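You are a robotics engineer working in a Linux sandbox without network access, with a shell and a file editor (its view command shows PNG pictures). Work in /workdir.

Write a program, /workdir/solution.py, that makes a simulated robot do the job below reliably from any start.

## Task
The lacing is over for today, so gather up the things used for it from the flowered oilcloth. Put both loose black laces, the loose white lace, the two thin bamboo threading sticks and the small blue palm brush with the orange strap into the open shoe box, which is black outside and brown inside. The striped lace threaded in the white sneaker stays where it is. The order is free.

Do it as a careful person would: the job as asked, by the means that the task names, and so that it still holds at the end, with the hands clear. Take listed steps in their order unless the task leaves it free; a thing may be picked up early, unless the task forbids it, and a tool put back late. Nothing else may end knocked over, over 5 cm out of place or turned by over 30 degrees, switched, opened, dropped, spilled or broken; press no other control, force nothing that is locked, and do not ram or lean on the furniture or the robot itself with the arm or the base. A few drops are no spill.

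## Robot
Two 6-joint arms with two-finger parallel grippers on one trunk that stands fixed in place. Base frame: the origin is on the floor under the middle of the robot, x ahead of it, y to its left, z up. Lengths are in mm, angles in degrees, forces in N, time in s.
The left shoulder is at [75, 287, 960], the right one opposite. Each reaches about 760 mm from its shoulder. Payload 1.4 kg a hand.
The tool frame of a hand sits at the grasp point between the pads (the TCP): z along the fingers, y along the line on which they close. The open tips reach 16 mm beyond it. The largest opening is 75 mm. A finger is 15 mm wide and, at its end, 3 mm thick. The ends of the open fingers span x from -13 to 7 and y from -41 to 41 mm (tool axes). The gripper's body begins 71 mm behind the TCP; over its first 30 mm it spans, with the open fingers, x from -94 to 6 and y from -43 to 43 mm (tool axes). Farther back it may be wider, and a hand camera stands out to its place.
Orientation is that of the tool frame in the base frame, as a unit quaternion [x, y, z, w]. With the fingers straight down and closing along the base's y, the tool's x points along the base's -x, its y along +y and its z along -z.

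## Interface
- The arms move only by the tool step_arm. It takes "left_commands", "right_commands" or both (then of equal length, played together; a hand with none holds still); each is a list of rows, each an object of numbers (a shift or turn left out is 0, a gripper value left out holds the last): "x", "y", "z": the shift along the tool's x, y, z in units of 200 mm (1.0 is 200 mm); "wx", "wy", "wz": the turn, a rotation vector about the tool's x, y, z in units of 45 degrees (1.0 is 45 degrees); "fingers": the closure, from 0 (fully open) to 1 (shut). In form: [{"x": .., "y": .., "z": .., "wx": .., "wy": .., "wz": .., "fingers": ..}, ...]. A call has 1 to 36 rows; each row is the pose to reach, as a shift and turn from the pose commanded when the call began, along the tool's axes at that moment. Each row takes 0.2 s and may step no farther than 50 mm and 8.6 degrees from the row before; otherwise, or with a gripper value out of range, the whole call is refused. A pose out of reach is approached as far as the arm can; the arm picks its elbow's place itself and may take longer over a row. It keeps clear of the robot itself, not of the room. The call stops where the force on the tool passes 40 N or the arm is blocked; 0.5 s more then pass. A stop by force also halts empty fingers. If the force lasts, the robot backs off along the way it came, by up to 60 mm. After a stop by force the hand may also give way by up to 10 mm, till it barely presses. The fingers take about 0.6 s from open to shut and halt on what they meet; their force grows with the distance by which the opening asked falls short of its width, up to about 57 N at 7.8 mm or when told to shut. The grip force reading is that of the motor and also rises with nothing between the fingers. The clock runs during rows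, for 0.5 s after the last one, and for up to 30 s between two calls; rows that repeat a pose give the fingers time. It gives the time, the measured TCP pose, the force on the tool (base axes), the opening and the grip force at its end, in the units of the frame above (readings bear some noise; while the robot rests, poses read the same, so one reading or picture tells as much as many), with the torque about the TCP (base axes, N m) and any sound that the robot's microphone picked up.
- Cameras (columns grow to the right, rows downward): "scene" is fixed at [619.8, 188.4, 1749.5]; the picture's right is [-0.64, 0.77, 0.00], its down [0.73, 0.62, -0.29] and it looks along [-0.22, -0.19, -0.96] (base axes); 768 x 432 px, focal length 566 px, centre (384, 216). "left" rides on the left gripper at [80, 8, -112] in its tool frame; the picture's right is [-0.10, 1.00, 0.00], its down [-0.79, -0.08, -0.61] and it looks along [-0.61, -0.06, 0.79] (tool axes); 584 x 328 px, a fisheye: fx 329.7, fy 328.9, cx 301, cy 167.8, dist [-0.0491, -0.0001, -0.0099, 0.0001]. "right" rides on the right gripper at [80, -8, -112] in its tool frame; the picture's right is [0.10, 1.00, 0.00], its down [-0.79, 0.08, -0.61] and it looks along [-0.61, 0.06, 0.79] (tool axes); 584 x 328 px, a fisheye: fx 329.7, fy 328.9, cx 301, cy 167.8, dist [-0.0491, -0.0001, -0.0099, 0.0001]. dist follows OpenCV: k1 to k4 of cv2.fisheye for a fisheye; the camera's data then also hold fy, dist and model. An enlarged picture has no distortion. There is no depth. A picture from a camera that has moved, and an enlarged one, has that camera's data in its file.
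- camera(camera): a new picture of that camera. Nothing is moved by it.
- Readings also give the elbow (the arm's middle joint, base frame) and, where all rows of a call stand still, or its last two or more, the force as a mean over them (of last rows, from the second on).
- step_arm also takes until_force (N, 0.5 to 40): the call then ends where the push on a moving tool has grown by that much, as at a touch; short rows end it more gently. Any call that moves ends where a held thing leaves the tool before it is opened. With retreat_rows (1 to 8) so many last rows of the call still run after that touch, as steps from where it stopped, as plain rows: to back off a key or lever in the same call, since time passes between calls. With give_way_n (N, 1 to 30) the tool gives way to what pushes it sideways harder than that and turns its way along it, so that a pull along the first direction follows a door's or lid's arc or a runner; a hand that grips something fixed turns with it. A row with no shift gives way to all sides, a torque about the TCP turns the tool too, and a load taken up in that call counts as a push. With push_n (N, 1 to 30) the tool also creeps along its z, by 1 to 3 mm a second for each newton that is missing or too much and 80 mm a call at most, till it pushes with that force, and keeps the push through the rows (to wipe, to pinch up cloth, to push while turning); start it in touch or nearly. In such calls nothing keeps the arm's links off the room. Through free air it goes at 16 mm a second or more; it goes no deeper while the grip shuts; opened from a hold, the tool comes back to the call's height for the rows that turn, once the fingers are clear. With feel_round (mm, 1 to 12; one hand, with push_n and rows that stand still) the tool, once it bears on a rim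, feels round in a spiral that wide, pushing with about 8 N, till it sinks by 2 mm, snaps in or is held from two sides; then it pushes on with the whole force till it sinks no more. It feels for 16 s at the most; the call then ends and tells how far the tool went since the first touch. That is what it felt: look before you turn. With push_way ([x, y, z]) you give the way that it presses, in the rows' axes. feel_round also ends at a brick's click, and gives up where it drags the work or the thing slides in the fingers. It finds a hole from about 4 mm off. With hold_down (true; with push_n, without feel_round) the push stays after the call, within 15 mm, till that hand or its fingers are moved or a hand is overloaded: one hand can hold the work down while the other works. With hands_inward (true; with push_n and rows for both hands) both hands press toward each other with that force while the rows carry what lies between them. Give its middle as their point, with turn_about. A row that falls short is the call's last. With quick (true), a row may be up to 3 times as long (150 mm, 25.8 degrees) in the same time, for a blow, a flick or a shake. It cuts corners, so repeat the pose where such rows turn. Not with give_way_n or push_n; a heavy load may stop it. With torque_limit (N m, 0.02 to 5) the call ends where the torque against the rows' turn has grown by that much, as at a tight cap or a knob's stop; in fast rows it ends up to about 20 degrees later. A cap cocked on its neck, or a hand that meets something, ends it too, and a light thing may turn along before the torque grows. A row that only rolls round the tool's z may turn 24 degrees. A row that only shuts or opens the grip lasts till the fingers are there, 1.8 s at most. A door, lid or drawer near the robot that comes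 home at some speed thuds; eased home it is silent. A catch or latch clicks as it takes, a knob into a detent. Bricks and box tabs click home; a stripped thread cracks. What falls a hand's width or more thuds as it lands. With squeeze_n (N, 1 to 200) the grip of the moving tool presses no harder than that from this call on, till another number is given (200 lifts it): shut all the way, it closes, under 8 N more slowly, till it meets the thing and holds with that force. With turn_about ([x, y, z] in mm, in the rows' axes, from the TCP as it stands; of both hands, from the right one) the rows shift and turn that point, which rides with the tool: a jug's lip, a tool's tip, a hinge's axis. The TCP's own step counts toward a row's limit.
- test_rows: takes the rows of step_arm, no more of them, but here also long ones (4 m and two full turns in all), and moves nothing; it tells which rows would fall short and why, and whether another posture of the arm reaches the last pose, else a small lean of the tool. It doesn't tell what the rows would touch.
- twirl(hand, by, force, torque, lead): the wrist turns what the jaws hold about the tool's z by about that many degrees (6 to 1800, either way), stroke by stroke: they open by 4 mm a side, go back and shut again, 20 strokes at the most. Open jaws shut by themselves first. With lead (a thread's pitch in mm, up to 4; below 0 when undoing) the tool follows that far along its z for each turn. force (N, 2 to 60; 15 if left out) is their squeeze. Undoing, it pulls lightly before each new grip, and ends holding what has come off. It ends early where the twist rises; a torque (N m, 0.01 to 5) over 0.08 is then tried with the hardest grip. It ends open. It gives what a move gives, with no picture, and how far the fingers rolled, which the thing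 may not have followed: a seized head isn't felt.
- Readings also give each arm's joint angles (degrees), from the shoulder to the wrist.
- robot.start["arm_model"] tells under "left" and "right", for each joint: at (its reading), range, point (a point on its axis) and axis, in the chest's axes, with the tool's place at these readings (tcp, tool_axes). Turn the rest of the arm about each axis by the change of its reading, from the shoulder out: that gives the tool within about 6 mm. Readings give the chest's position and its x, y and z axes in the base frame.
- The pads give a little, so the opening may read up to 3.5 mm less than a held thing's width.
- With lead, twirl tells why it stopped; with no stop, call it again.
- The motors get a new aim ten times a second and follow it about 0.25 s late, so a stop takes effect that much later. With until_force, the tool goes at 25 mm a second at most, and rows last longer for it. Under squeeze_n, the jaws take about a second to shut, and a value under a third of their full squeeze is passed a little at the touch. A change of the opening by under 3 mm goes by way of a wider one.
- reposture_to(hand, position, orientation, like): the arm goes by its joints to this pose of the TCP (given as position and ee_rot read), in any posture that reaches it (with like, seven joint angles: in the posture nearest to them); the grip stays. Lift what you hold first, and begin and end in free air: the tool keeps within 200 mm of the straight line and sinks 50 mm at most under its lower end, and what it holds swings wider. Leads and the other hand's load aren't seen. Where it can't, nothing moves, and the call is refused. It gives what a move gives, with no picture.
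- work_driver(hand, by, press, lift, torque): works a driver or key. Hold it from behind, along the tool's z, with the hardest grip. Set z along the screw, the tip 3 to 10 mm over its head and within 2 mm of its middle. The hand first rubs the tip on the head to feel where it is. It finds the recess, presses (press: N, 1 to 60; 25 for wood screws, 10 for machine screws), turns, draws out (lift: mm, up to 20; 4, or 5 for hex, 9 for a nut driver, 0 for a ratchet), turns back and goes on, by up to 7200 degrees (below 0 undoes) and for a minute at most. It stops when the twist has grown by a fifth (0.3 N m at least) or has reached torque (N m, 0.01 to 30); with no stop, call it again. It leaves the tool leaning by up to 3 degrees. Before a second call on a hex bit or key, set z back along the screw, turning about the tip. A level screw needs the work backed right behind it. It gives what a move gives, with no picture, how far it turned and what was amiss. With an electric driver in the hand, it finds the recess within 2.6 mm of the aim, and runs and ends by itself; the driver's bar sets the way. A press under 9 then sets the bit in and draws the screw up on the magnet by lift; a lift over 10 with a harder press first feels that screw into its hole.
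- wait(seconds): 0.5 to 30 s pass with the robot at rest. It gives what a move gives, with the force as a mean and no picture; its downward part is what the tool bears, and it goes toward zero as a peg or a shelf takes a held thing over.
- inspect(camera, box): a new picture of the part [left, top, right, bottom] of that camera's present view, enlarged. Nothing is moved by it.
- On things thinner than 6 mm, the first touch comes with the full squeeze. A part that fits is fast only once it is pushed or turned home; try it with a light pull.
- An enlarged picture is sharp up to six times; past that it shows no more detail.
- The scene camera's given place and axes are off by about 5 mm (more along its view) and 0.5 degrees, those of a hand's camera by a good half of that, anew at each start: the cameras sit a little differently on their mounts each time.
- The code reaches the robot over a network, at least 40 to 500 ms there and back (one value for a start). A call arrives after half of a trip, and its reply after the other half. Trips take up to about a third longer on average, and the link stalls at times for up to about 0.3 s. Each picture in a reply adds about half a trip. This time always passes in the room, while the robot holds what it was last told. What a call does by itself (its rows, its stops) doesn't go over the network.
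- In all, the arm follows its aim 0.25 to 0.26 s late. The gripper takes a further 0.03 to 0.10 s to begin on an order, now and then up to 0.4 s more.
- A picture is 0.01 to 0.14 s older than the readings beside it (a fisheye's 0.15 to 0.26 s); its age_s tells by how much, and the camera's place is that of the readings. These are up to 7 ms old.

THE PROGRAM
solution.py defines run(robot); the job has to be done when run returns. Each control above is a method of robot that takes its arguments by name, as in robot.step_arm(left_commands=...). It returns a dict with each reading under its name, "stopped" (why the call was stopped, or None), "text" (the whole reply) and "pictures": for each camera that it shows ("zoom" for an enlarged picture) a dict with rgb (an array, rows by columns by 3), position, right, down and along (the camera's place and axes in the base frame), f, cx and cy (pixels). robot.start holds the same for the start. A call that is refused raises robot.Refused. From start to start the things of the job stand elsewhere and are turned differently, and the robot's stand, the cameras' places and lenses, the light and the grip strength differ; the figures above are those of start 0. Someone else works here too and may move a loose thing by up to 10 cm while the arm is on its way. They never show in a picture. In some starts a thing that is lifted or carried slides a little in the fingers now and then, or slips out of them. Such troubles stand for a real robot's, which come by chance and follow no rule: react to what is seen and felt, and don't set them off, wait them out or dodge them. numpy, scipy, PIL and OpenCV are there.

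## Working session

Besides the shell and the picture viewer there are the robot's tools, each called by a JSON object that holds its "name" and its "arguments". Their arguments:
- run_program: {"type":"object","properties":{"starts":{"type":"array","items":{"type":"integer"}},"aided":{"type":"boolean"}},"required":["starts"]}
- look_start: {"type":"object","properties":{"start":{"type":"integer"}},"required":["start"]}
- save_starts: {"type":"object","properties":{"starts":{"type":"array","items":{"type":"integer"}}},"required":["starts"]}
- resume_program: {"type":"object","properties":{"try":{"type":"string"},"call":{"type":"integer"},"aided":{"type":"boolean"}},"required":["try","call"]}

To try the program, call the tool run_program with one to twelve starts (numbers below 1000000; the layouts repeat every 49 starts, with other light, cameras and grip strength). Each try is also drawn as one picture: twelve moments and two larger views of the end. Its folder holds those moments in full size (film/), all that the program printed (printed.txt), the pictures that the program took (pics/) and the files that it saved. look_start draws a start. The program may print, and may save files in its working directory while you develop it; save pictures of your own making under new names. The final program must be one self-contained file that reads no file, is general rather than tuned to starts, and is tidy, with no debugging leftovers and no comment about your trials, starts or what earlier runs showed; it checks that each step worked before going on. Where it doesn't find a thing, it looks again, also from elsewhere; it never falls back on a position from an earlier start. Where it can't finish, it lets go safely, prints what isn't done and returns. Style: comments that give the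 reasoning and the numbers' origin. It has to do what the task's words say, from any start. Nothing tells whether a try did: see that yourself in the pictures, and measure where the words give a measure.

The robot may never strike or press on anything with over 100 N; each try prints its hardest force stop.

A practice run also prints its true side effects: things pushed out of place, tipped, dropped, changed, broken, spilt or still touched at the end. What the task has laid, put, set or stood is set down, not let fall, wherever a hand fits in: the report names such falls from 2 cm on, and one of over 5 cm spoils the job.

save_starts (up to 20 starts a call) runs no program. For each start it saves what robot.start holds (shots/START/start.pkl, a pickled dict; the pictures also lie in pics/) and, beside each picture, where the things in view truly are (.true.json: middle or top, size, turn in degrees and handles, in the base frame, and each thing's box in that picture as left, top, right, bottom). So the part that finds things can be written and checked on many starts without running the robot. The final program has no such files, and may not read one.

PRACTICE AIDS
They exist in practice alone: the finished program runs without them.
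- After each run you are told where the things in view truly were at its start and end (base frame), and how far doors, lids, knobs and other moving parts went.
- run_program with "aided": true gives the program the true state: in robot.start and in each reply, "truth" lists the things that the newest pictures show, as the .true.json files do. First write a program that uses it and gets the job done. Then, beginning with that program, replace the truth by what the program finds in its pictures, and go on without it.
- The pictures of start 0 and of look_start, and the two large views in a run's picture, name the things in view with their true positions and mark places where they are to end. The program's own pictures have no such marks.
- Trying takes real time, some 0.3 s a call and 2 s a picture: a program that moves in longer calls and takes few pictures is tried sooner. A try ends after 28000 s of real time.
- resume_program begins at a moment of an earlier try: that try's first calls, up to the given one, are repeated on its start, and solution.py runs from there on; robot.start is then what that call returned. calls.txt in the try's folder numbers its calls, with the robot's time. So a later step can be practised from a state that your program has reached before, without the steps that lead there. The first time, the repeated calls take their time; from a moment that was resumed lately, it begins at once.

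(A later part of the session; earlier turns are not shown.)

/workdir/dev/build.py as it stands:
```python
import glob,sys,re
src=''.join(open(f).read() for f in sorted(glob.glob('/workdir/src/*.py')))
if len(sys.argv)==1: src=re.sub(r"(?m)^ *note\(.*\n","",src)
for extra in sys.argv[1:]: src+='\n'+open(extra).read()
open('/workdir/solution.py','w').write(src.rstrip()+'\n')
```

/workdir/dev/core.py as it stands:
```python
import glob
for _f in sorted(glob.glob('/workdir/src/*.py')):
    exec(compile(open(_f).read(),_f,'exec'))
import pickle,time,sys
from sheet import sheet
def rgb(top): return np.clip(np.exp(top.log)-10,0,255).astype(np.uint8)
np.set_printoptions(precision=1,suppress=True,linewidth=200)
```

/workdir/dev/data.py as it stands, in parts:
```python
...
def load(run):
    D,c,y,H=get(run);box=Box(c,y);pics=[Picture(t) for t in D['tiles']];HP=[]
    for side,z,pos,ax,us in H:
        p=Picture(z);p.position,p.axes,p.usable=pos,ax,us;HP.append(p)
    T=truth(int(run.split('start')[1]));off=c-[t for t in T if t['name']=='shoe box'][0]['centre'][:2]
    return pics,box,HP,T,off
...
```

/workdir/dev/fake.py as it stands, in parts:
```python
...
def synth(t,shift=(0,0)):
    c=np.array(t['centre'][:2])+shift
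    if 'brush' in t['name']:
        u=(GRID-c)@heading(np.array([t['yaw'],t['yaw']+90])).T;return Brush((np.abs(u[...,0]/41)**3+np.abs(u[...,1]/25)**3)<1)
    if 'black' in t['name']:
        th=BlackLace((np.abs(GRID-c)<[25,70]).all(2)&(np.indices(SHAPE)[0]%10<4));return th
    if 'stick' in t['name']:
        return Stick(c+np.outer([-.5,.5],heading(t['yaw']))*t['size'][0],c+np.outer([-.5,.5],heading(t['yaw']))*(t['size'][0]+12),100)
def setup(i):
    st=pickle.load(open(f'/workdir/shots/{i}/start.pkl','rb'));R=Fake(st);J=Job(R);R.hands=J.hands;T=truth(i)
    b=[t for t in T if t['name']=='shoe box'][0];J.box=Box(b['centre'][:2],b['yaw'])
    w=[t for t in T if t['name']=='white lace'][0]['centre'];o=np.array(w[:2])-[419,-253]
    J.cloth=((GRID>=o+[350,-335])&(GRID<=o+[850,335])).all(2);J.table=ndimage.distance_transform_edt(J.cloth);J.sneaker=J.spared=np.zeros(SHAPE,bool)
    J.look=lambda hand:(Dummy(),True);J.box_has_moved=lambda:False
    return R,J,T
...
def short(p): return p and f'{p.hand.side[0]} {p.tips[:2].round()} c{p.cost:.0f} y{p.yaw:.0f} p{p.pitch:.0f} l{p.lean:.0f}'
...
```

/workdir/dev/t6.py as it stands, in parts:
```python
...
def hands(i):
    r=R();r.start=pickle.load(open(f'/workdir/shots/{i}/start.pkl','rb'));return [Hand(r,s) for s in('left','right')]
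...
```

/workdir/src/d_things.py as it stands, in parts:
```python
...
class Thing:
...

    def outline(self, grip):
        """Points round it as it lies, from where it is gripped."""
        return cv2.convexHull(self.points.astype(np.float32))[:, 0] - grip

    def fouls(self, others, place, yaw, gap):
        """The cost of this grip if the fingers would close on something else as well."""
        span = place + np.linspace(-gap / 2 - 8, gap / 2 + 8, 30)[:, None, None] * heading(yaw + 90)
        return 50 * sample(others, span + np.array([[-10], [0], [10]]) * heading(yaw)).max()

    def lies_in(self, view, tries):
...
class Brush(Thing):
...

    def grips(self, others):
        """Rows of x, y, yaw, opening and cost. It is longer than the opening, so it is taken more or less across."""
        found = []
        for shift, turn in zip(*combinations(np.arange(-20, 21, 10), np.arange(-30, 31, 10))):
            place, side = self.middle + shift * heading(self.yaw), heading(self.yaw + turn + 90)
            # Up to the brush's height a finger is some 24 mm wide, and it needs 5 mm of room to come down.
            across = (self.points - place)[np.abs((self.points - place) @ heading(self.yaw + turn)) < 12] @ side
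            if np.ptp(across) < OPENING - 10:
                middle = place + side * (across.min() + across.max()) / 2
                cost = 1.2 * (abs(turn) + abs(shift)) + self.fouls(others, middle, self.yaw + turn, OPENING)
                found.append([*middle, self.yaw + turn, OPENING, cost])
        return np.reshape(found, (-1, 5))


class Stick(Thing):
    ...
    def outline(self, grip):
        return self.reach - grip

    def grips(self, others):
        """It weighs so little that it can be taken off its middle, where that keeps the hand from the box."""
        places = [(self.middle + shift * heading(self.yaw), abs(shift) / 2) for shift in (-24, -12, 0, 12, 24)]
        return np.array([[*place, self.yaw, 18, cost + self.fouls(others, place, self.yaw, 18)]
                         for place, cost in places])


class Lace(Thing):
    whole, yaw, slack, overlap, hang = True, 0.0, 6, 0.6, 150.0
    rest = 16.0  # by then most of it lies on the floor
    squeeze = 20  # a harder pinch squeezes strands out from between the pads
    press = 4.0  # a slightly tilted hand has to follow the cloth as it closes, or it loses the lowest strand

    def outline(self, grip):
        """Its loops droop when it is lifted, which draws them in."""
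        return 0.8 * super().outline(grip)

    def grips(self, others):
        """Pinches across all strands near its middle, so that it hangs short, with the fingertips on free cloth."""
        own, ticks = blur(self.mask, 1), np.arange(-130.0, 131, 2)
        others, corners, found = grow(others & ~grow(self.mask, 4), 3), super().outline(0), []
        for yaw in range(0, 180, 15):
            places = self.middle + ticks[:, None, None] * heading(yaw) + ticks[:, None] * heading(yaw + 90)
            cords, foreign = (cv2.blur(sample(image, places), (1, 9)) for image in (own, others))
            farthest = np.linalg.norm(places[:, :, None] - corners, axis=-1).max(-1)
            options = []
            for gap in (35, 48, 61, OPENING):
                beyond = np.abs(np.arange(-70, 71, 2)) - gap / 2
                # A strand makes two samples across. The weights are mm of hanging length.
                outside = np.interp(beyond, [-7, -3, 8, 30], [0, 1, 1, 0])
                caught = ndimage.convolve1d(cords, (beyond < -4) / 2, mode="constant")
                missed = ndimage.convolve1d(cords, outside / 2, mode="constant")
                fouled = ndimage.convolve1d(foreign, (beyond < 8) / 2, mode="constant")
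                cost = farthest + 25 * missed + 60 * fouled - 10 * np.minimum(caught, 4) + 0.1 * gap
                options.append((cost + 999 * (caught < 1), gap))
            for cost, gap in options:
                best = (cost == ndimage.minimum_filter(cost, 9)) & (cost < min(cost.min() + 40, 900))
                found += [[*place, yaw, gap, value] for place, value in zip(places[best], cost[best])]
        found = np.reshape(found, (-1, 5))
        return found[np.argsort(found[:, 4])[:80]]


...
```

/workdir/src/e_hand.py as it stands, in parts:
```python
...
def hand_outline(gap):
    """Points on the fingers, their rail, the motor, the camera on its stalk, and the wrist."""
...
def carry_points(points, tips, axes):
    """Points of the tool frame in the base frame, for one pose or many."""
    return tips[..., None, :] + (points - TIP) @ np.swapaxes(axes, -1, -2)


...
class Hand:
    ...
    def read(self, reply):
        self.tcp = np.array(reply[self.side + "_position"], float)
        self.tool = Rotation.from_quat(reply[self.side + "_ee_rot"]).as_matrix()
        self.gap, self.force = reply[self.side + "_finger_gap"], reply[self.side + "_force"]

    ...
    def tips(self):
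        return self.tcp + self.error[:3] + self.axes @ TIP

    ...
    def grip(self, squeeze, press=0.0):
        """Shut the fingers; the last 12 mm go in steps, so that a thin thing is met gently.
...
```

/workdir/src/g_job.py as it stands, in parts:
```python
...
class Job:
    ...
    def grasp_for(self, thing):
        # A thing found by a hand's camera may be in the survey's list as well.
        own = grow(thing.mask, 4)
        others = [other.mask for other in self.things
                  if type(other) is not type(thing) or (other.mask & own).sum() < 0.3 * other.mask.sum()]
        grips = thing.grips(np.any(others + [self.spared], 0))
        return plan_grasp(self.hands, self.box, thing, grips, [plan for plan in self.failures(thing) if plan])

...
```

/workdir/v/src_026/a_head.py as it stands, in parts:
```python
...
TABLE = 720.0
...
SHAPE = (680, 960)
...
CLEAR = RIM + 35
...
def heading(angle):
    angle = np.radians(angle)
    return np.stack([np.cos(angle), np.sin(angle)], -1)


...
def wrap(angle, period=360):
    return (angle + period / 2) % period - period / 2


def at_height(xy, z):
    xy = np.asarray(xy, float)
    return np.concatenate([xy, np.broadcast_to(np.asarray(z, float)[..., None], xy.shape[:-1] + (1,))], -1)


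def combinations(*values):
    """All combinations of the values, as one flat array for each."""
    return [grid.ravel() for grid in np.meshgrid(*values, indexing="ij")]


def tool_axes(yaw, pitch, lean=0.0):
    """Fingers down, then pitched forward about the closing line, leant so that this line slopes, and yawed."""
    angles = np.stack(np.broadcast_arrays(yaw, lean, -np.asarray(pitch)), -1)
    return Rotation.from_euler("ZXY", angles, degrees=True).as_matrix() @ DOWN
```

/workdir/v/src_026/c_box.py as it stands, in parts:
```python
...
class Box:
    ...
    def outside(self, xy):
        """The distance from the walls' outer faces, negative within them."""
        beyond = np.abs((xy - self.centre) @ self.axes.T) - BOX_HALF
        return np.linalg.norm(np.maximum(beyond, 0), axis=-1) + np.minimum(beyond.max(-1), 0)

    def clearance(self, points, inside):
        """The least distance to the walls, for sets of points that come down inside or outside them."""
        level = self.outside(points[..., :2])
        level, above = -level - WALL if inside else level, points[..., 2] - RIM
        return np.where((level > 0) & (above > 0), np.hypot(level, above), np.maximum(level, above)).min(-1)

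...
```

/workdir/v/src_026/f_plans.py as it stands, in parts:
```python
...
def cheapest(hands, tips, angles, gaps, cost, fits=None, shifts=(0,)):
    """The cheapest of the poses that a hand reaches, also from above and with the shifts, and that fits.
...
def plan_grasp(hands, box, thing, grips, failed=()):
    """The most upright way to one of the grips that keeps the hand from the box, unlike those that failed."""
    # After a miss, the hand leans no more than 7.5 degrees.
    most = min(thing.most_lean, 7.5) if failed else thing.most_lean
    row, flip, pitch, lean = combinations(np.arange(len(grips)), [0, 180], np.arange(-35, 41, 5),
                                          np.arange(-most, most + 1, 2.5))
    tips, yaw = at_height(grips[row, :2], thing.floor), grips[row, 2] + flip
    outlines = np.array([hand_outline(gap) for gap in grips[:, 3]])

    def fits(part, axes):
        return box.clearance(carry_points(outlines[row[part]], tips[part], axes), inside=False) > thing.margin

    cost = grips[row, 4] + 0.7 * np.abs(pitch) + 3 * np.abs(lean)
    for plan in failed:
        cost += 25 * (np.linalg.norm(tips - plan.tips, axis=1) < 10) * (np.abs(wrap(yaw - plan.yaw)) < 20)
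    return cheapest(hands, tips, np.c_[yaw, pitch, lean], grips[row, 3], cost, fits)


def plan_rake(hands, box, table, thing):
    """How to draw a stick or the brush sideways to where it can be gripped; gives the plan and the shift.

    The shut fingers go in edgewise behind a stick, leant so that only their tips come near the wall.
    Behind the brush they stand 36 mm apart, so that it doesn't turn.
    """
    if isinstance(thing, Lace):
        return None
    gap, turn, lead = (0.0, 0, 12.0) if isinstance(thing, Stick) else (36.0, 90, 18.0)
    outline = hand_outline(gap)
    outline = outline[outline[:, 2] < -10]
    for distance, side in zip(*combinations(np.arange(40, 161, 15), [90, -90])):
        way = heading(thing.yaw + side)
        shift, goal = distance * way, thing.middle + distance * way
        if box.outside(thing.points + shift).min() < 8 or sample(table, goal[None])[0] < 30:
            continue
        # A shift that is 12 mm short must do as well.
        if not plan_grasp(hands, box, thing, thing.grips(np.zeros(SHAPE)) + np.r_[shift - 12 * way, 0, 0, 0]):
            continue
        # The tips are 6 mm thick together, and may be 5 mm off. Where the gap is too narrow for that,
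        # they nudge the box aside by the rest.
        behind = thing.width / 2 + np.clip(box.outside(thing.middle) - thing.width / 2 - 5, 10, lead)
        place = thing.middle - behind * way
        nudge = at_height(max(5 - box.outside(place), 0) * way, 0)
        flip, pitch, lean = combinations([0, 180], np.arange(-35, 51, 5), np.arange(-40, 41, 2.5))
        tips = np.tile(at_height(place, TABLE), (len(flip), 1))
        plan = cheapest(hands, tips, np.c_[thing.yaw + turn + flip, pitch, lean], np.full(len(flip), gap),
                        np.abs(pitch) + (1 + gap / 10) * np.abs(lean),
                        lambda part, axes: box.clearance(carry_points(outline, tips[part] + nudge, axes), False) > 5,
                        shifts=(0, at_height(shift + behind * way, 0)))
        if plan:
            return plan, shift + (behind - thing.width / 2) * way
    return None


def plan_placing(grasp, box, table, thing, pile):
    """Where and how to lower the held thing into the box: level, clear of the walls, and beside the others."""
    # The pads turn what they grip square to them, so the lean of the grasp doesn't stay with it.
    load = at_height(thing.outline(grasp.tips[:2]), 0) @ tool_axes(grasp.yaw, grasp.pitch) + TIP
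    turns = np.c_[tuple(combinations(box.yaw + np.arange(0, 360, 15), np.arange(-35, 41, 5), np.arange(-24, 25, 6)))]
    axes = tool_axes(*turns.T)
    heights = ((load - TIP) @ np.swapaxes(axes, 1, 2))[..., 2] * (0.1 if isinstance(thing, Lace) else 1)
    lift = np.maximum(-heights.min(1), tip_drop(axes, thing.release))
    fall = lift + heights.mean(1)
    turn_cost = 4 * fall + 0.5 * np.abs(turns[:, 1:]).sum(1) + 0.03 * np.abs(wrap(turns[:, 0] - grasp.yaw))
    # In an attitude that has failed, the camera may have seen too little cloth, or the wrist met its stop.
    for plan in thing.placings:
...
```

View /workdir/v/a.png

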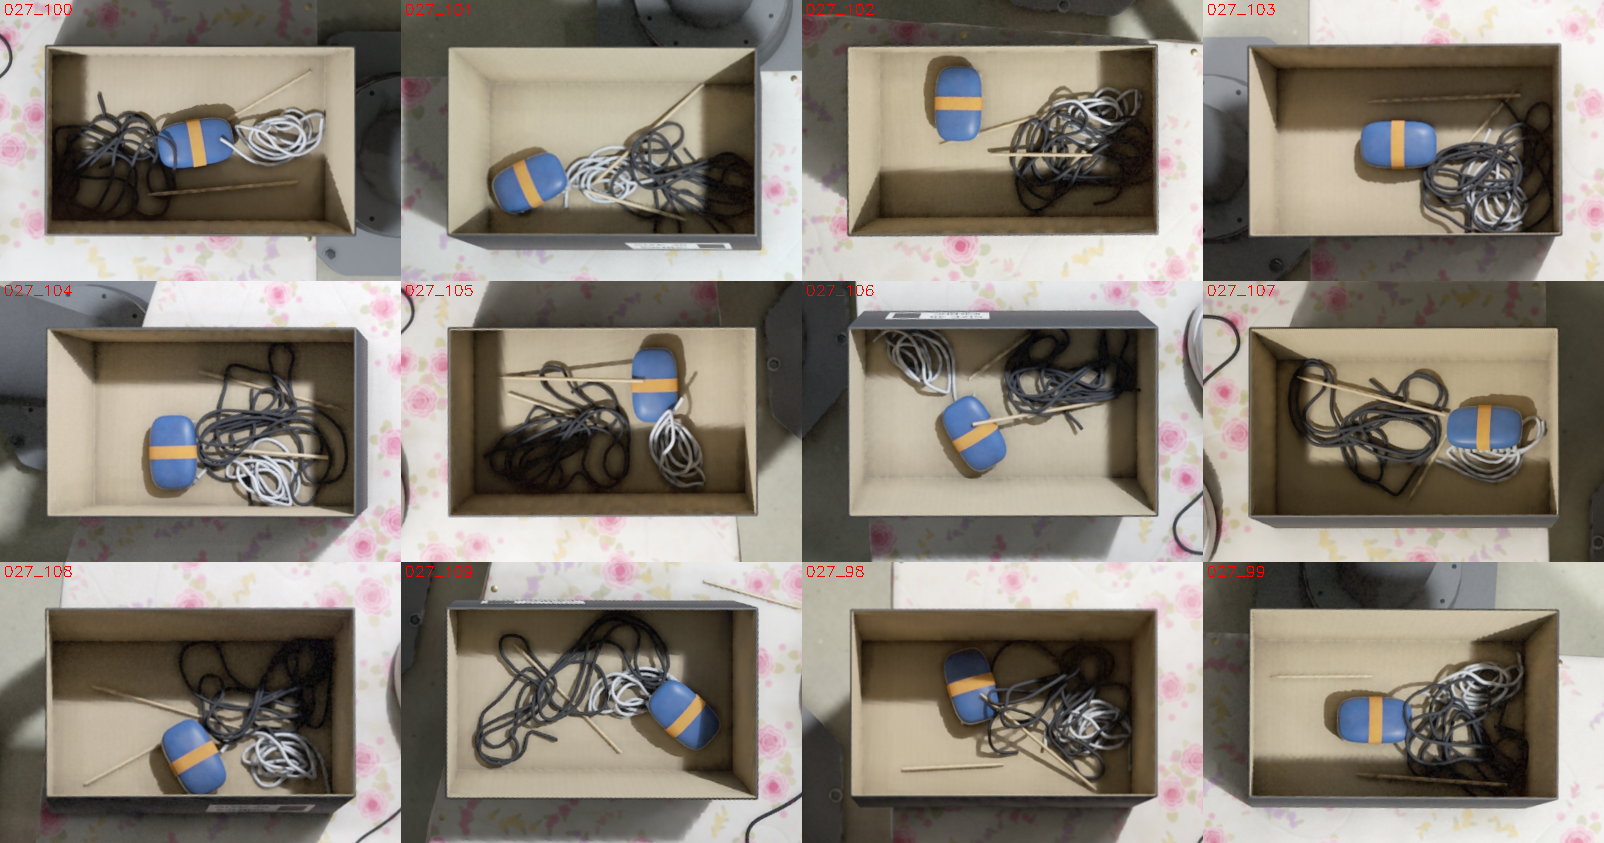

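```bash
cd /workdir && ls -d runs/02[0-7]_* | wc -l; grep -l 'has been moved' runs/02[0-7]_*/trace.txt | wc -l; for f in $(grep -l 'has been moved' runs/02[0-7]_*/trace.txt); do python3 - $f <<'E'
import sys,re,numpy as np
L=[l for l in open(sys.argv[1]) if l.startswith(('FETCH','SETBACK','  things'))]
for i,l in enumerate(L):
    if 'has been moved' in l:
        f=[x for x in L[:i] if x.startswith('FETCH')][-1];m=re.match(r'FETCH (.*?) \[(.*?)\]',f);p=np.array(m[2].split(),float)
        prev=[x for x in L[:i] if x.startswith('  things')][-1];nxt=[x for x in L[i:] if x.startswith('  things')][:1]
        P=lambda s:[np.array(q.split(),float) for q in re.findall(re.escape(m[1])+r' \[(.*?)\]',s)]
        new=[q for q in P(nxt[0]) if all(np.linalg.norm(q-r)>8 for r in P(prev))] if nxt else []
        print(sys.argv[1].split('/')[1],l.strip()[8:],p,[(q-p).round() for q in new],'fetch no',sum(x.startswith('FETCH') for x in L[:i]))
E
done
```

```text
74
9
023_start39 the bamboo stick has been moved [444.4 165.3] [array([-55.,  73.])] fetch no 6
023_start51 the blue palm brush has been moved [ 520.  -241.7] [array([36., 50.])] fetch no 1
023_start53 the black lace has been moved [ 606.8 -455.8] [] fetch no 5
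023_start53 the black lace has been moved [ 606.7 -455.7] [] fetch no 6
023_start53 the black lace has been moved [ 606.7 -455.6] [] fetch no 10
023_start53 the black lace has been moved [ 606.7 -455.7] [] fetch no 11
023_start53 the black lace has been moved [ 606.7 -455.6] [] fetch no 12
023_start54 the blue palm brush has been moved [ 506.  -345.5] [array([68., 22.])] fetch no 1
024_start55 the bamboo stick has been moved [407.4 162.5] [array([54., 51.])] fetch no 6
025_start72 the blue palm brush has been moved [ 562.  -241.3] [array([ 48., -37.])] fetch no 1
026_start79 the blue palm brush has been moved [ 543.9 -178.3] [array([15., 80.])] fetch no 1
026_start85 the blue palm brush has been moved [ 428.6 -329.8] [array([30., -5.])] fetch no 1
027_start109 the bamboo stick has been moved [544.7 196.5] [array([ 98., -28.])] fetch no 2
```

```bash
cd /workdir/dev && cat > t34.py <<'E'
from fake import *
res=pickle.load(open('/workdir/v/mc.pkl','rb'))
for r in res:
    if r[7] is None and not r[8]:
        R,J,T=setup(r[0]);t=[t for t in T if t['name']==r[1]][0];th=synth(t,r[2])
        print(r[0],r[1][:8],r[3].round(),round(r[4]),'box',J.box.centre,round(J.box.yaw))
        # what would help
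        G=th.grips(np.zeros(SHAPE));print('  turns',sorted(set(np.round(G[:,2]-th.yaw))))
        for ml in (17.5,25,32.5,40):
            th.most_lean=ml;g=plan_grasp(J.hands,J.box,th,G)
            if g: print('  lean',ml,short(g));break
        th.most_lean=type(th).most_lean
        for dy in (15,-15,30,-30,45,-45,60,-60,90):
            t2=dict(t,yaw=t['yaw']+dy);th2=synth(t2,r[2]);g=plan_grasp(J.hands,J.box,th2,th2.grips(np.zeros(SHAPE)))
            if g: print('  turned',dy,short(g));break
E
OMP_NUM_THREADS=1 python3 t34.py
```

```text
3 blue pal [ 703. -166.] 95 box [453. -42.] 88
  turns [np.float64(-30.0), np.float64(-20.0), np.float64(-10.0), np.float64(0.0), np.float64(10.0), np.float64(20.0), np.float64(30.0)]
  lean 32.5 r [ 703. -166.] c128 y255 p-30 l28
3 blue pal [ 600. -120.] 95 box [453. -42.] 88
  turns [np.float64(-30.0), np.float64(-20.0), np.float64(-10.0), np.float64(0.0), np.float64(10.0), np.float64(20.0), np.float64(30.0)]
11 blue pal [ 731. -204.] 89 box [490.  35.] -167
  turns [np.float64(-30.0), np.float64(-20.0), np.float64(-10.0), np.float64(0.0), np.float64(10.0), np.float64(20.0), np.float64(30.0)]
  lean 32.5 r [ 731. -204.] c142 y249 p-30 l32
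11 blue pal [ 765. -262.] 89 box [490.  35.] -167
  turns [np.float64(-30.0), np.float64(-20.0), np.float64(-10.0), np.float64(0.0), np.float64(10.0), np.float64(20.0), np.float64(30.0)]
  lean 40 r [ 762. -271.] c186 y239 p-25 l40
17 blue pal [ 721. -227.] 112 box [465.  10.] 180
  turns [np.float64(-30.0), np.float64(-20.0), np.float64(-10.0), np.float64(0.0), np.float64(10.0), np.float64(20.0), np.float64(30.0)]
  lean 25 r [ 716. -220.] c151 y322 p40 l25
17 blue pal [ 688. -176.] 112 box [465.  10.] 180
  turns [np.float64(-30.0), np.float64(-20.0), np.float64(-10.0), np.float64(0.0), np.float64(10.0), np.float64(20.0), np.float64(30.0)]
  lean 32.5 r [ 688. -176.] c98 y112 p0 l-32
  turned 15 r [ 688. -176.] c109 y337 p40 l15
28 short ba [318. 110.] 180 box [439.   7.] -173
  turns [np.float64(0.0)]
  lean 17.5 r [318. 110.] c70 y180 p-25 l18
  turned -15 r [318. 110.] c51 y165 p-30 l10
34 blue pal [668. -85.] 137 box [465.  60.] -180
  turns [np.float64(-30.0), np.float64(-20.0), np.float64(-10.0), np.float64(0.0), np.float64(10.0), np.float64(20.0), np.float64(30.0)]
  lean 25 r [668. -84.] c136 y347 p35 l25
  turned 30 r [650. -86.] c126 y377 p40 l12
```

```bash
cd /workdir && python3 - <<'E'
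def sub(f,a,b,n=1):
    s=open(f).read(); assert s.count(a)==n,(f,a,s.count(a)); open(f,'w').write(s.replace(a,b))
f='src/d_things.py'
sub(f,'''    def outline(self, grip):
        """Points round it as it lies, from where it is gripped."""
''','''    def outline(self, grip, yaw):
        """Points round it as it lies, from where it is gripped by a hand with this yaw."""
''')
sub(f,'''    def outline(self, grip):
        return self.reach - grip

    def grips(self, others):
        """It weighs so little that it can be taken off its middle, where that keeps the hand from the box."""
        places = [(self.middle + shift * heading(self.yaw), abs(shift) / 2) for shift in (-24, -12, 0, 12, 24)]
        return np.array([[*place, self.yaw, 18, cost + self.fouls(others, place, self.yaw, 18)]
                         for place, cost in places])
''','''    def outline(self, grip, yaw):
        """The pads turn it square to them."""
        return np.outer((self.reach - grip) @ heading(self.yaw), heading(self.yaw + wrap(yaw - self.yaw, 180)))

    def grips(self, others):
        """It weighs so little that it can be taken off its middle or askew, where that keeps the hand from the box."""
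        found = []
        for shift, turn in zip(*combinations(np.arange(-24, 25, 12), np.arange(-30, 31, 15))):
            # Askew, it takes up more of the opening; that is the last resort, as its ends swing round.
            place, yaw, gap = self.middle + shift * heading(self.yaw), self.yaw + turn, 18 + abs(turn) / 3
            found.append([*place, yaw, gap, abs(shift) / 2 + 4 * abs(turn) + self.fouls(others, place, yaw, gap)])
        return np.array(found)
''')
sub(f,'''    def outline(self, grip):
        """Its loops droop when it is lifted, which draws them in."""
        return 0.8 * super().outline(grip)
''','''    def outline(self, grip, yaw):
        """Its loops droop when it is lifted, which draws them in."""
        return 0.8 * super().outline(grip, yaw)
''')
sub(f,"super().outline(0), []","super().outline(0, 0), []")
f='src/f_plans.py'
sub(f,"thing.outline(grasp.tips[:2]), 0)","thing.outline(grasp.tips[:2], grasp.yaw), 0)")
sub(f,'''    # After a miss, the hand leans no more than 7.5 degrees.
''','''    if isinstance(thing, Stick):
        grips = grips[[not thing.swings_into(box, grip[:2], grip[2]) for grip in grips]]
    # After a miss, the hand leans no more than 7.5 degrees.
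''')
f='src/d_things.py'
sub(f,'''    def grips(self, others):
        """It weighs so little''','''    def swings_into(self, box, grip, yaw):
        """Whether being turned by this grip would bring it against a wall."""
        turned = grip + np.linspace(*self.outline(grip, yaw), 20)
        return abs(wrap(yaw - self.yaw, 180)) > 1 and box.outside(turned).min() < 2

    def grips(self, others):
        """It weighs so little''')
E
grep -n "outline(" src/*.py | grep -v "finger_\|hand_"; cd dev; cat > t35.py <<'E'
from fake import *
R,J,T=setup(11);J.box=Box([493.5,30.6],13.01)
t=[t for t in T if 'short' in t['name']][0]
for c in ([643.2,168.4],[635,168],[625,172],[610,172],[590,170],[655,168],[670,150]):
  for y in (-3,5,13):
    th=synth(dict(t,centre=c,yaw=y));
    if J.box.outside(th.points).min()<3: continue
    J.things=[th];g=J.grasp_for(th);r=None if g else plan_rake(J.hands,J.box,J.table,th)
    print(c,y,round(J.box.outside(th.points).min()),short(g),r and (short(r[0]),r[1].round()), g and short(plan_placing(g,J.box,J.table,th,[])))
E
OMP_NUM_THREADS=1 python3 t35.py
```

```text
src/d_things.py:131:    def outline(self, grip, yaw):
src/d_things.py:190:    def outline(self, grip, yaw):
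src/d_things.py:196:        turned = grip + np.linspace(*self.outline(grip, yaw), 20)
src/d_things.py:215:    def outline(self, grip, yaw):
src/d_things.py:217:        return 0.8 * super().outline(grip, yaw)
src/d_things.py:222:        others, corners, found = grow(others & ~grow(self.mask, 4), 3), super().outline(0, 0), []
src/f_plans.py:95:    load = at_height(thing.outline(grasp.tips[:2], grasp.yaw), 0) @ tool_axes(grasp.yaw, grasp.pitch) + TIP
[643.2, 168.4] -3 9 None None None
[643.2, 168.4] 5 7 None None None
[643.2, 168.4] 13 4 None None None
[635, 168] -3 9 None ('l [634. 156.] c68 y-3 p30 l-38', array([ 3., 50.])) None
[635, 168] 5 7 None None None
[635, 168] 13 5 None None None
[625, 172] -3 12 None ('l [624. 160.] c58 y-3 p30 l-28', array([ 3., 50.])) None
[625, 172] 5 12 None ('l [626. 160.] c58 y5 p25 l-32', array([-4., 50.])) None
[625, 172] 13 11 None ('l [628. 160.] c55 y13 p15 l-40', array([-11.,  49.])) None
[610, 172] -3 11 None ('l [609. 160.] c52 y-3 p25 l-28', array([ 3., 50.])) None
[610, 172] 5 13 None ('l [611. 160.] c50 y5 p20 l-30', array([-4., 50.])) None
[610, 172] 13 15 None ('l [613. 160.] c48 y13 p15 l-32', array([-11.,  49.])) None
[590, 170] -3 8 None ('l [589. 156.] c50 y-3 p20 l-30', array([ 3., 52.])) None
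[590, 170] 5 13 None ('l [591. 156.] c45 y5 p15 l-30', array([-4., 51.])) None
[590, 170] 13 17 None ('l [593. 157.] c45 y13 p10 l-35', array([-12.,  50.])) None
[655, 168] -3 10 None None None
[655, 168] 5 5 None None None
```

```bash
cd /workdir/dev && cat > t36.py <<'E'
from fake import *
R,J,T=setup(11);J.box=box=Box([493.5,30.6],13.01);h=J.hands[0]
t=[t for t in T if 'short' in t['name']][0]
for c,y in (([643.2,168.4],-3),([643.2,168.4],13),([655,168],5)):
  th=synth(dict(t,centre=c,yaw=y));print(c,y)
  for shift in (0,24,36,45):
    s=f'  grasp shift {shift}:'
    for turn in (0,-15,-30,-45):
        flip,p,l=combinations([0,180],np.arange(-35,46,5),np.arange(-12.5,12.6,2.5));A=tool_axes(y+turn+flip,p,l)
        tips=np.tile(at_height(th.middle+shift*heading(y),TABLE),(len(p),1))
        room=np.minimum(h.room(tips,A),h.room(at_height(tips[:,:2],CLEAR),A));cl=box.clearance(carry_points(hand_outline(18-turn/3),tips,A),False)
        k=np.argmax(np.where(room>5,cl,-999));s+=f' | t{turn} cl {cl[k]:.0f} p{p[k]} l{l[k]} r{room[k]:.0f} sw{int(th.swings_into(box,tips[0,:2],y+turn))}'
    print(s)
  for shift in (-24,-12,0,12):
    s=f'  rake shift {shift}:'
    for turn in (0,-15,-30,-45):
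        flip,p,l=combinations([0,180],np.arange(-35,51,5),np.arange(-55,55.1,2.5));A=tool_axes(y+turn+flip,p,l)
        tips=np.tile(at_height(th.middle+shift*heading(y)-12*heading(y+90),TABLE),(len(p),1));o=hand_outline(0);o=o[o[:,2]<-10]
        room=np.minimum(h.room(tips,A),h.room(at_height(tips[:,:2],CLEAR),A));P=carry_points(o,tips,A);cl=box.clearance(P,False)
        ok=(room>5)&(cl>5)&(P[...,2].min(1)>TABLE+5);k=np.argmin(np.where(ok,np.abs(p)+np.abs(l),999));s+=f' | t{turn} '+(f'p{p[k]} l{l[k]}' if ok[k] else '-')
    print(s)
E
OMP_NUM_THREADS=1 python3 t36.py
```

```text
[643.2, 168.4] -3
  grasp shift 0: | t0 cl -11 p45 l-12.5 r35 sw0 | t-15 cl -5 p40 l-12.5 r19 sw0 | t-30 cl -0 p45 l-12.5 r19 sw0 | t-45 cl -4 p45 l-7.5 r7 sw0
  grasp shift 24: | t0 cl -16 p45 l-12.5 r25 sw0 | t-15 cl -4 p45 l-12.5 r19 sw0 | t-30 cl 2 p45 l-10.0 r7 sw0 | t-45 cl -7 p45 l2.5 r8 sw0
  grasp shift 36: | t0 cl -12 p40 l-12.5 r6 sw0 | t-15 cl -4 p45 l-12.5 r12 sw0 | t-30 cl -2 p45 l-2.5 r7 sw0 | t-45 cl -6 p45 l7.5 r8 sw0
  grasp shift 45: | t0 cl -14 p45 l-12.5 r14 sw0 | t-15 cl -3 p45 l-12.5 r6 sw0 | t-30 cl -4 p45 l2.5 r6 sw0 | t-45 cl -5 p45 l10.0 r6 sw0
  rake shift -24: | t0 p25 l-30.0 | t-15 p35 l-30.0 | t-30 p40 l-27.5 | t-45 -
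  rake shift -12: | t0 p30 l-32.5 | t-15 p35 l-30.0 | t-30 - | t-45 -
  rake shift 0: | t0 p30 l-40.0 | t-15 p40 l-27.5 | t-30 - | t-45 -
  rake shift 12: | t0 p30 l-42.5 | t-15 p40 l-30.0 | t-30 - | t-45 -
[643.2, 168.4] 13
  grasp shift 0: | t0 cl -25 p35 l-12.5 r17 sw0 | t-15 cl -13 p45 l-12.5 r35 sw0 | t-30 cl -5 p40 l-12.5 r20 sw0 | t-45 cl -2 p45 l-12.5 r20 sw0
  grasp shift 24: | t0 cl -22 p40 l-12.5 r16 sw0 | t-15 cl -10 p40 l-12.5 r15 sw0 | t-30 cl -1 p45 l-12.5 r20 sw0 | t-45 cl 10 p45 l-12.5 r7 sw0
  grasp shift 36: | t0 cl -13 p40 l-12.5 r10 sw0 | t-15 cl -7 p40 l-12.5 r8 sw0 | t-30 cl -0 p45 l-12.5 r14 sw0 | t-45 cl 8 p45 l-5.0 r6 sw0
  grasp shift 45: | t0 cl -16 p45 l-12.5 r17 sw0 | t-15 cl -6 p45 l-12.5 r16 sw0 | t-30 cl 6 p45 l-12.5 r8 sw0 | t-45 cl 6 p45 l0.0 r5 sw0
  rake shift -24: | t0 p15 l-45.0 | t-15 p25 l-40.0 | t-30 p35 l-37.5 | t-45 -
  rake shift -12: | t0 p15 l-45.0 | t-15 p25 l-42.5 | t-30 p35 l-30.0 | t-45 -
  rake shift 0: | t0 p20 l-42.5 | t-15 p30 l-40.0 | t-30 p40 l-30.0 | t-45 -
  rake shift 12: | t0 p20 l-45.0 | t-15 p30 l-42.5 | t-30 p40 l-27.5 | t-45 p45 l-20.0
[655, 168] 5
  grasp shift 0: | t0 cl -20 p35 l-12.5 r9 sw0 | t-15 cl -8 p45 l-12.5 r28 sw0 | t-30 cl -1 p45 l-12.5 r20 sw0 | t-45 cl -2 p45 l-10.0 r7 sw0
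  grasp shift 24: | t0 cl -15 p40 l-12.5 r8 sw0 | t-15 cl -7 p45 l-12.5 r17 sw0 | t-30 cl 1 p45 l-12.5 r6 sw0 | t-45 cl -1 p45 l2.5 r7 sw0
  grasp shift 36: | t0 cl -10 p45 l-12.5 r14 sw0 | t-15 cl -4 p45 l-12.5 r10 sw0 | t-30 cl -2 p45 l0.0 r6 sw0 | t-45 cl -1 p45 l7.5 r6 sw0
  grasp shift 45: | t0 cl -3 p45 l-12.5 r9 sw0 | t-15 cl 68 p-35 l-12.5 r-30 sw0 | t-30 cl -6 p45 l7.5 r5 sw0 | t-45 cl -2 p45 l12.5 r7 sw0
  rake shift -24: | t0 p20 l-42.5 | t-15 p30 l-35.0 | t-30 p40 l-30.0 | t-45 -
  rake shift -12: | t0 p20 l-52.5 | t-15 p35 l-40.0 | t-30 p40 l-27.5 | t-45 -
  rake shift 0: | t0 p25 l-45.0 | t-15 p35 l-35.0 | t-30 - | t-45 -
  rake shift 12: | t0 p30 l-42.5 | t-15 p40 l-35.0 | t-30 - | t-45 -
```

```bash
cd /workdir && python3 - <<'E'
def sub(f,a,b,n=1):
    s=open(f).read(); assert s.count(a)==n,(f,a,s.count(a)); open(f,'w').write(s.replace(a,b))
# revert the askew grips
f='src/d_things.py'
sub(f,'''    def outline(self, grip, yaw):
        """Points round it as it lies, from where it is gripped by a hand with this yaw."""
''','''    def outline(self, grip):
        """Points round it as it lies, from where it is gripped."""
''')
s=open(f).read()
a=s.index('    def outline(self, grip, yaw):\n        """The pads turn it');b=s.index('\n\nclass Lace(Thing)')
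s=s[:a]+'''    def outline(self, grip):
        return self.reach - grip

    def grips(self, others):
        """It weighs so little that it can be taken off its middle, where that keeps the hand from the box."""
        places = [(self.middle + shift * heading(self.yaw), abs(shift) / 2) for shift in (-24, -12, 0, 12, 24)]
        return np.array([[*place, self.yaw, 18, cost + self.fouls(others, place, self.yaw, 18)]
                         for place, cost in places])
'''+s[b:]
open(f,'w').write(s)
sub(f,'''    def outline(self, grip, yaw):
        """Its loops droop when it is lifted, which draws them in."""
        return 0.8 * super().outline(grip, yaw)
''','''    def outline(self, grip):
        """Its loops droop when it is lifted, which draws them in."""
        return 0.8 * super().outline(grip)
''')
sub(f,"super().outline(0, 0), []","super().outline(0), []")
f='src/f_plans.py'
sub(f,"thing.outline(grasp.tips[:2], grasp.yaw), 0)","thing.outline(grasp.tips[:2]), 0)")
sub(f,'''    if isinstance(thing, Stick):
        grips = grips[[not thing.swings_into(box, grip[:2], grip[2]) for grip in grips]]
''','')
sub(f,'''        flip, pitch, lean = combinations([0, 180], np.arange(-35, 51, 5), np.arange(-40, 41, 2.5))
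        tips = np.tile(at_height(place, TABLE), (len(flip), 1))
        plan = cheapest(hands, tips, np.c_[thing.yaw + turn + flip, pitch, lean], np.full(len(flip), gap),
                        np.abs(pitch) + (1 + gap / 10) * np.abs(lean),
                        lambda part, axes: box.clearance(carry_points(outline, tips[part] + nudge, axes), False) > 5,
                        shifts=(0, at_height(shift + behind * way, 0)))
''','''
        def fits(_, axes):
            points = carry_points(outline, at_height(place, TABLE) + nudge, axes)
            return (box.clearance(points, inside=False) > 5) & (points[..., 2].min(-1) > TABLE + 3)

        plan = cheapest(hands, np.tile(at_height(place, TABLE), (len(cost), 1)), angles, np.full(len(cost), gap),
                        cost, fits, shifts=(0, at_height(shift + behind * way, 0)))
''')
sub(f,'''    outline = outline[outline[:, 2] < -10]
''','''    outline = outline[outline[:, 2] < -10]
    # Fingers that stand askew turn what they push, so that is the last resort.
    flip, askew, pitch, lean = combinations([0, 180], np.arange(-30, 31, 15), np.arange(-35, 51, 5),
                                            np.arange(-40, 41, 2.5))
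    angles = np.c_[thing.yaw + turn + flip + askew, pitch, lean]
    cost = np.abs(pitch) + (1 + gap / 10) * (np.abs(lean) + 3 * np.abs(askew))
''')
E
diff <(cat v/src_026/d_things.py) src/d_things.py | head -50; sed -n 50,92p src/f_plans.py; cd dev; sed -i 's/^    print(c,y,round/    print(f"{time.process_time():.1f}",c,y,round/' t35.py;  OMP_NUM_THREADS=1 python3 t35.py
```

```text
196c196,197
<         return np.array([[*place, self.yaw, 18, cost + self.fouls(others, place, self.yaw, 18)] for place, cost in places])
---
>         return np.array([[*place, self.yaw, 18, cost + self.fouls(others, place, self.yaw, 18)]
>                          for place, cost in places])
220a222
>                 outside = np.interp(beyond, [-7, -3, 8, 30], [0, 1, 1, 0])
222c224
<                 missed = ndimage.convolve1d(cords, np.interp(beyond, [-7, -3, 8, 30], [0, 0.5, 0.5, 0]), mode="constant")
---
>                 missed = ndimage.convolve1d(cords, outside / 2, mode="constant")
224,225c226,227
<                 cost = farthest + 25 * missed + 60 * fouled - 10 * np.minimum(caught, 4) + 0.1 * gap + 999 * (caught < 1)
<                 options.append((cost, gap))
---
>                 cost = farthest + 25 * missed + 60 * fouled - 10 * np.minimum(caught, 4) + 0.1 * gap
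>                 options.append((cost + 999 * (caught < 1), gap))
367,368c369,370
<     sticks = []
<     for stick in sorted(filter(None, (trace_stick(layers, *guess) for guess in guesses)), key=lambda stick: -stick.score):
---
>     traced, sticks = filter(None, (trace_stick(layers, *guess) for guess in guesses)), []
>     for stick in sorted(traced, key=lambda stick: -stick.score):
    for plan in failed:
        cost += 25 * (np.linalg.norm(tips - plan.tips, axis=1) < 10) * (np.abs(wrap(yaw - plan.yaw)) < 20)
    return cheapest(hands, tips, np.c_[yaw, pitch, lean], grips[row, 3], cost, fits)


def plan_rake(hands, box, table, thing):
    """How to draw a stick or the brush sideways to where it can be gripped; gives the plan and the shift.

    The shut fingers go in edgewise behind a stick, leant so that only their tips come near the wall.
    Behind the brush they stand 36 mm apart, so that it doesn't turn.
    """
    if isinstance(thing, Lace):
        return None
    gap, turn, lead = (0.0, 0, 12.0) if isinstance(thing, Stick) else (36.0, 90, 18.0)
    outline = hand_outline(gap)
    outline = outline[outline[:, 2] < -10]
    # Fingers that stand askew turn what they push, so that is the last resort.
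    flip, askew, pitch, lean = combinations([0, 180], np.arange(-30, 31, 15), np.arange(-35, 51, 5),
                                            np.arange(-40, 41, 2.5))
    angles = np.c_[thing.yaw + turn + flip + askew, pitch, lean]
    cost = np.abs(pitch) + (1 + gap / 10) * (np.abs(lean) + 3 * np.abs(askew))
    for distance, side in zip(*combinations(np.arange(40, 161, 15), [90, -90])):
        way = heading(thing.yaw + side)
        shift, goal = distance * way, thing.middle + distance * way
        if box.outside(thing.points + shift).min() < 8 or sample(table, goal[None])[0] < 30:
            continue
        # A shift that is 12 mm short must do as well.
        if not plan_grasp(hands, box, thing, thing.grips(np.zeros(SHAPE)) + np.r_[shift - 12 * way, 0, 0, 0]):
            continue
        # The tips are 6 mm thick together, and may be 5 mm off. Where the gap is too narrow for that,
        # they nudge the box aside by the rest.
        behind = thing.width / 2 + np.clip(box.outside(thing.middle) - thing.width / 2 - 5, 10, lead)
        place = thing.middle - behind * way
        nudge = at_height(max(5 - box.outside(place), 0) * way, 0)

        def fits(_, axes):
            points = carry_points(outline, at_height(place, TABLE) + nudge, axes)
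            return (box.clearance(points, inside=False) > 5) & (points[..., 2].min(-1) > TABLE + 3)

        plan = cheapest(hands, np.tile(at_height(place, TABLE), (len(cost), 1)), angles, np.full(len(cost), gap),
                        cost, fits, shifts=(0, at_height(shift + behind * way, 0)))
        if plan:
            return plan, shift + (behind - thing.width / 2) * way
0.6 [643.2, 168.4] -3 9 None ('l [642. 154.] c118 y-18 p40 l-32', array([ 3., 52.])) None
0.9 [643.2, 168.4] 5 7 None ('l [644. 154.] c120 y-10 p35 l-40', array([-5., 52.])) None
1.1 [643.2, 168.4] 13 4 None ('l [646. 155.] c165 y-17 p40 l-35', array([-12.,  51.])) None
1.3 [635, 168] -3 9 None ('l [634. 156.] c68 y-3 p30 l-38', array([ 3., 50.])) None
1.5 [635, 168] 5 7 None ('l [636. 156.] c112 y-10 p35 l-32', array([-4., 50.])) None
1.7 [635, 168] 13 5 None ('l [638. 156.] c112 y-2 p30 l-38', array([-11.,  49.])) None
1.8 [625, 172] -3 12 None ('l [624. 160.] c58 y-3 p30 l-28', array([ 3., 50.])) None
2.0 [625, 172] 5 12 None ('l [626. 160.] c58 y5 p25 l-32', array([-4., 50.])) None
2.2 [625, 172] 13 11 None ('l [628. 160.] c55 y13 p15 l-40', array([-11.,  49.])) None
2.3 [610, 172] -3 11 None ('l [609. 160.] c52 y-3 p25 l-28', array([ 3., 50.])) None
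2.5 [610, 172] 5 13 None ('l [611. 160.] c50 y5 p20 l-30', array([-4., 50.])) None
2.7 [610, 172] 13 15 None ('l [613. 160.] c48 y13 p15 l-32', array([-11.,  49.])) None
2.8 [590, 170] -3 8 None ('l [589. 156.] c50 y-3 p20 l-30', array([ 3., 52.])) None
3.0 [590, 170] 5 13 None ('l [591. 156.] c45 y5 p15 l-30', array([-4., 51.])) None
3.2 [590, 170] 13 17 None ('l [593. 157.] c45 y13 p10 l-35', array([-12.,  50.])) None
4.7 [655, 168] -3 10 None None None
4.9 [655, 168] 5 5 None ('l [656. 154.] c118 y-10 p35 l-38', array([-5., 52.])) None
```

```bash
cd /workdir/dev && python3 build.py x_log.py && (OMP_NUM_THREADS=1 timeout 500 python3 fake.py 2 3 5 7 2>&1 | cut -c1-200)
```

```text
 2 | blue  c7 p10 l0 >c10 z724 | black c38 p0 l0 >c53 z727 top1236 | black c38 p0 l0 >c56 z724 top1236 | bambo RAKE | short c0 p0 l0 >c64 z729 | tails 72 80 68 v+, 56 24 28 v+, 24 39 39 v+, 24 34 52 v
 3 | blue  c68 p-35 l2 >c56 z732 | black c38 p0 l0 >c23 z726 top1236 | black c38 p0 l0 >c31 z726 top1236 | bambo c0 p0 l0 >c31 z725 | short RAKE | tails 24 24 35 v+, 54 57 38 v+, 24 24 24 v+, 39 39 39
 5 | blue  c0 p0 l0 >c2 z723 | black c38 p0 l0 >c52 z727 top1236 | black c38 p0 l0 >c60 z727 top1236 | bambo c0 p0 l0 >c93 z726 | short RAKE | tails 39 39 39 v+, 24 34 41 v+, 68 68 57 v+, 38 24 31 v+,
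 7 | blue  c7 p10 l0 >c36 z730 | black c38 p0 l0 >c28 z726 top1236 | black c38 p0 l0 >c36 z726 top1236 | bambo RAKE | short c21 p30 l0 >c43 z726 | tails 39 34 24 v+, 24 24 - v+, - - 72 v+, 60 31 35 v+
```

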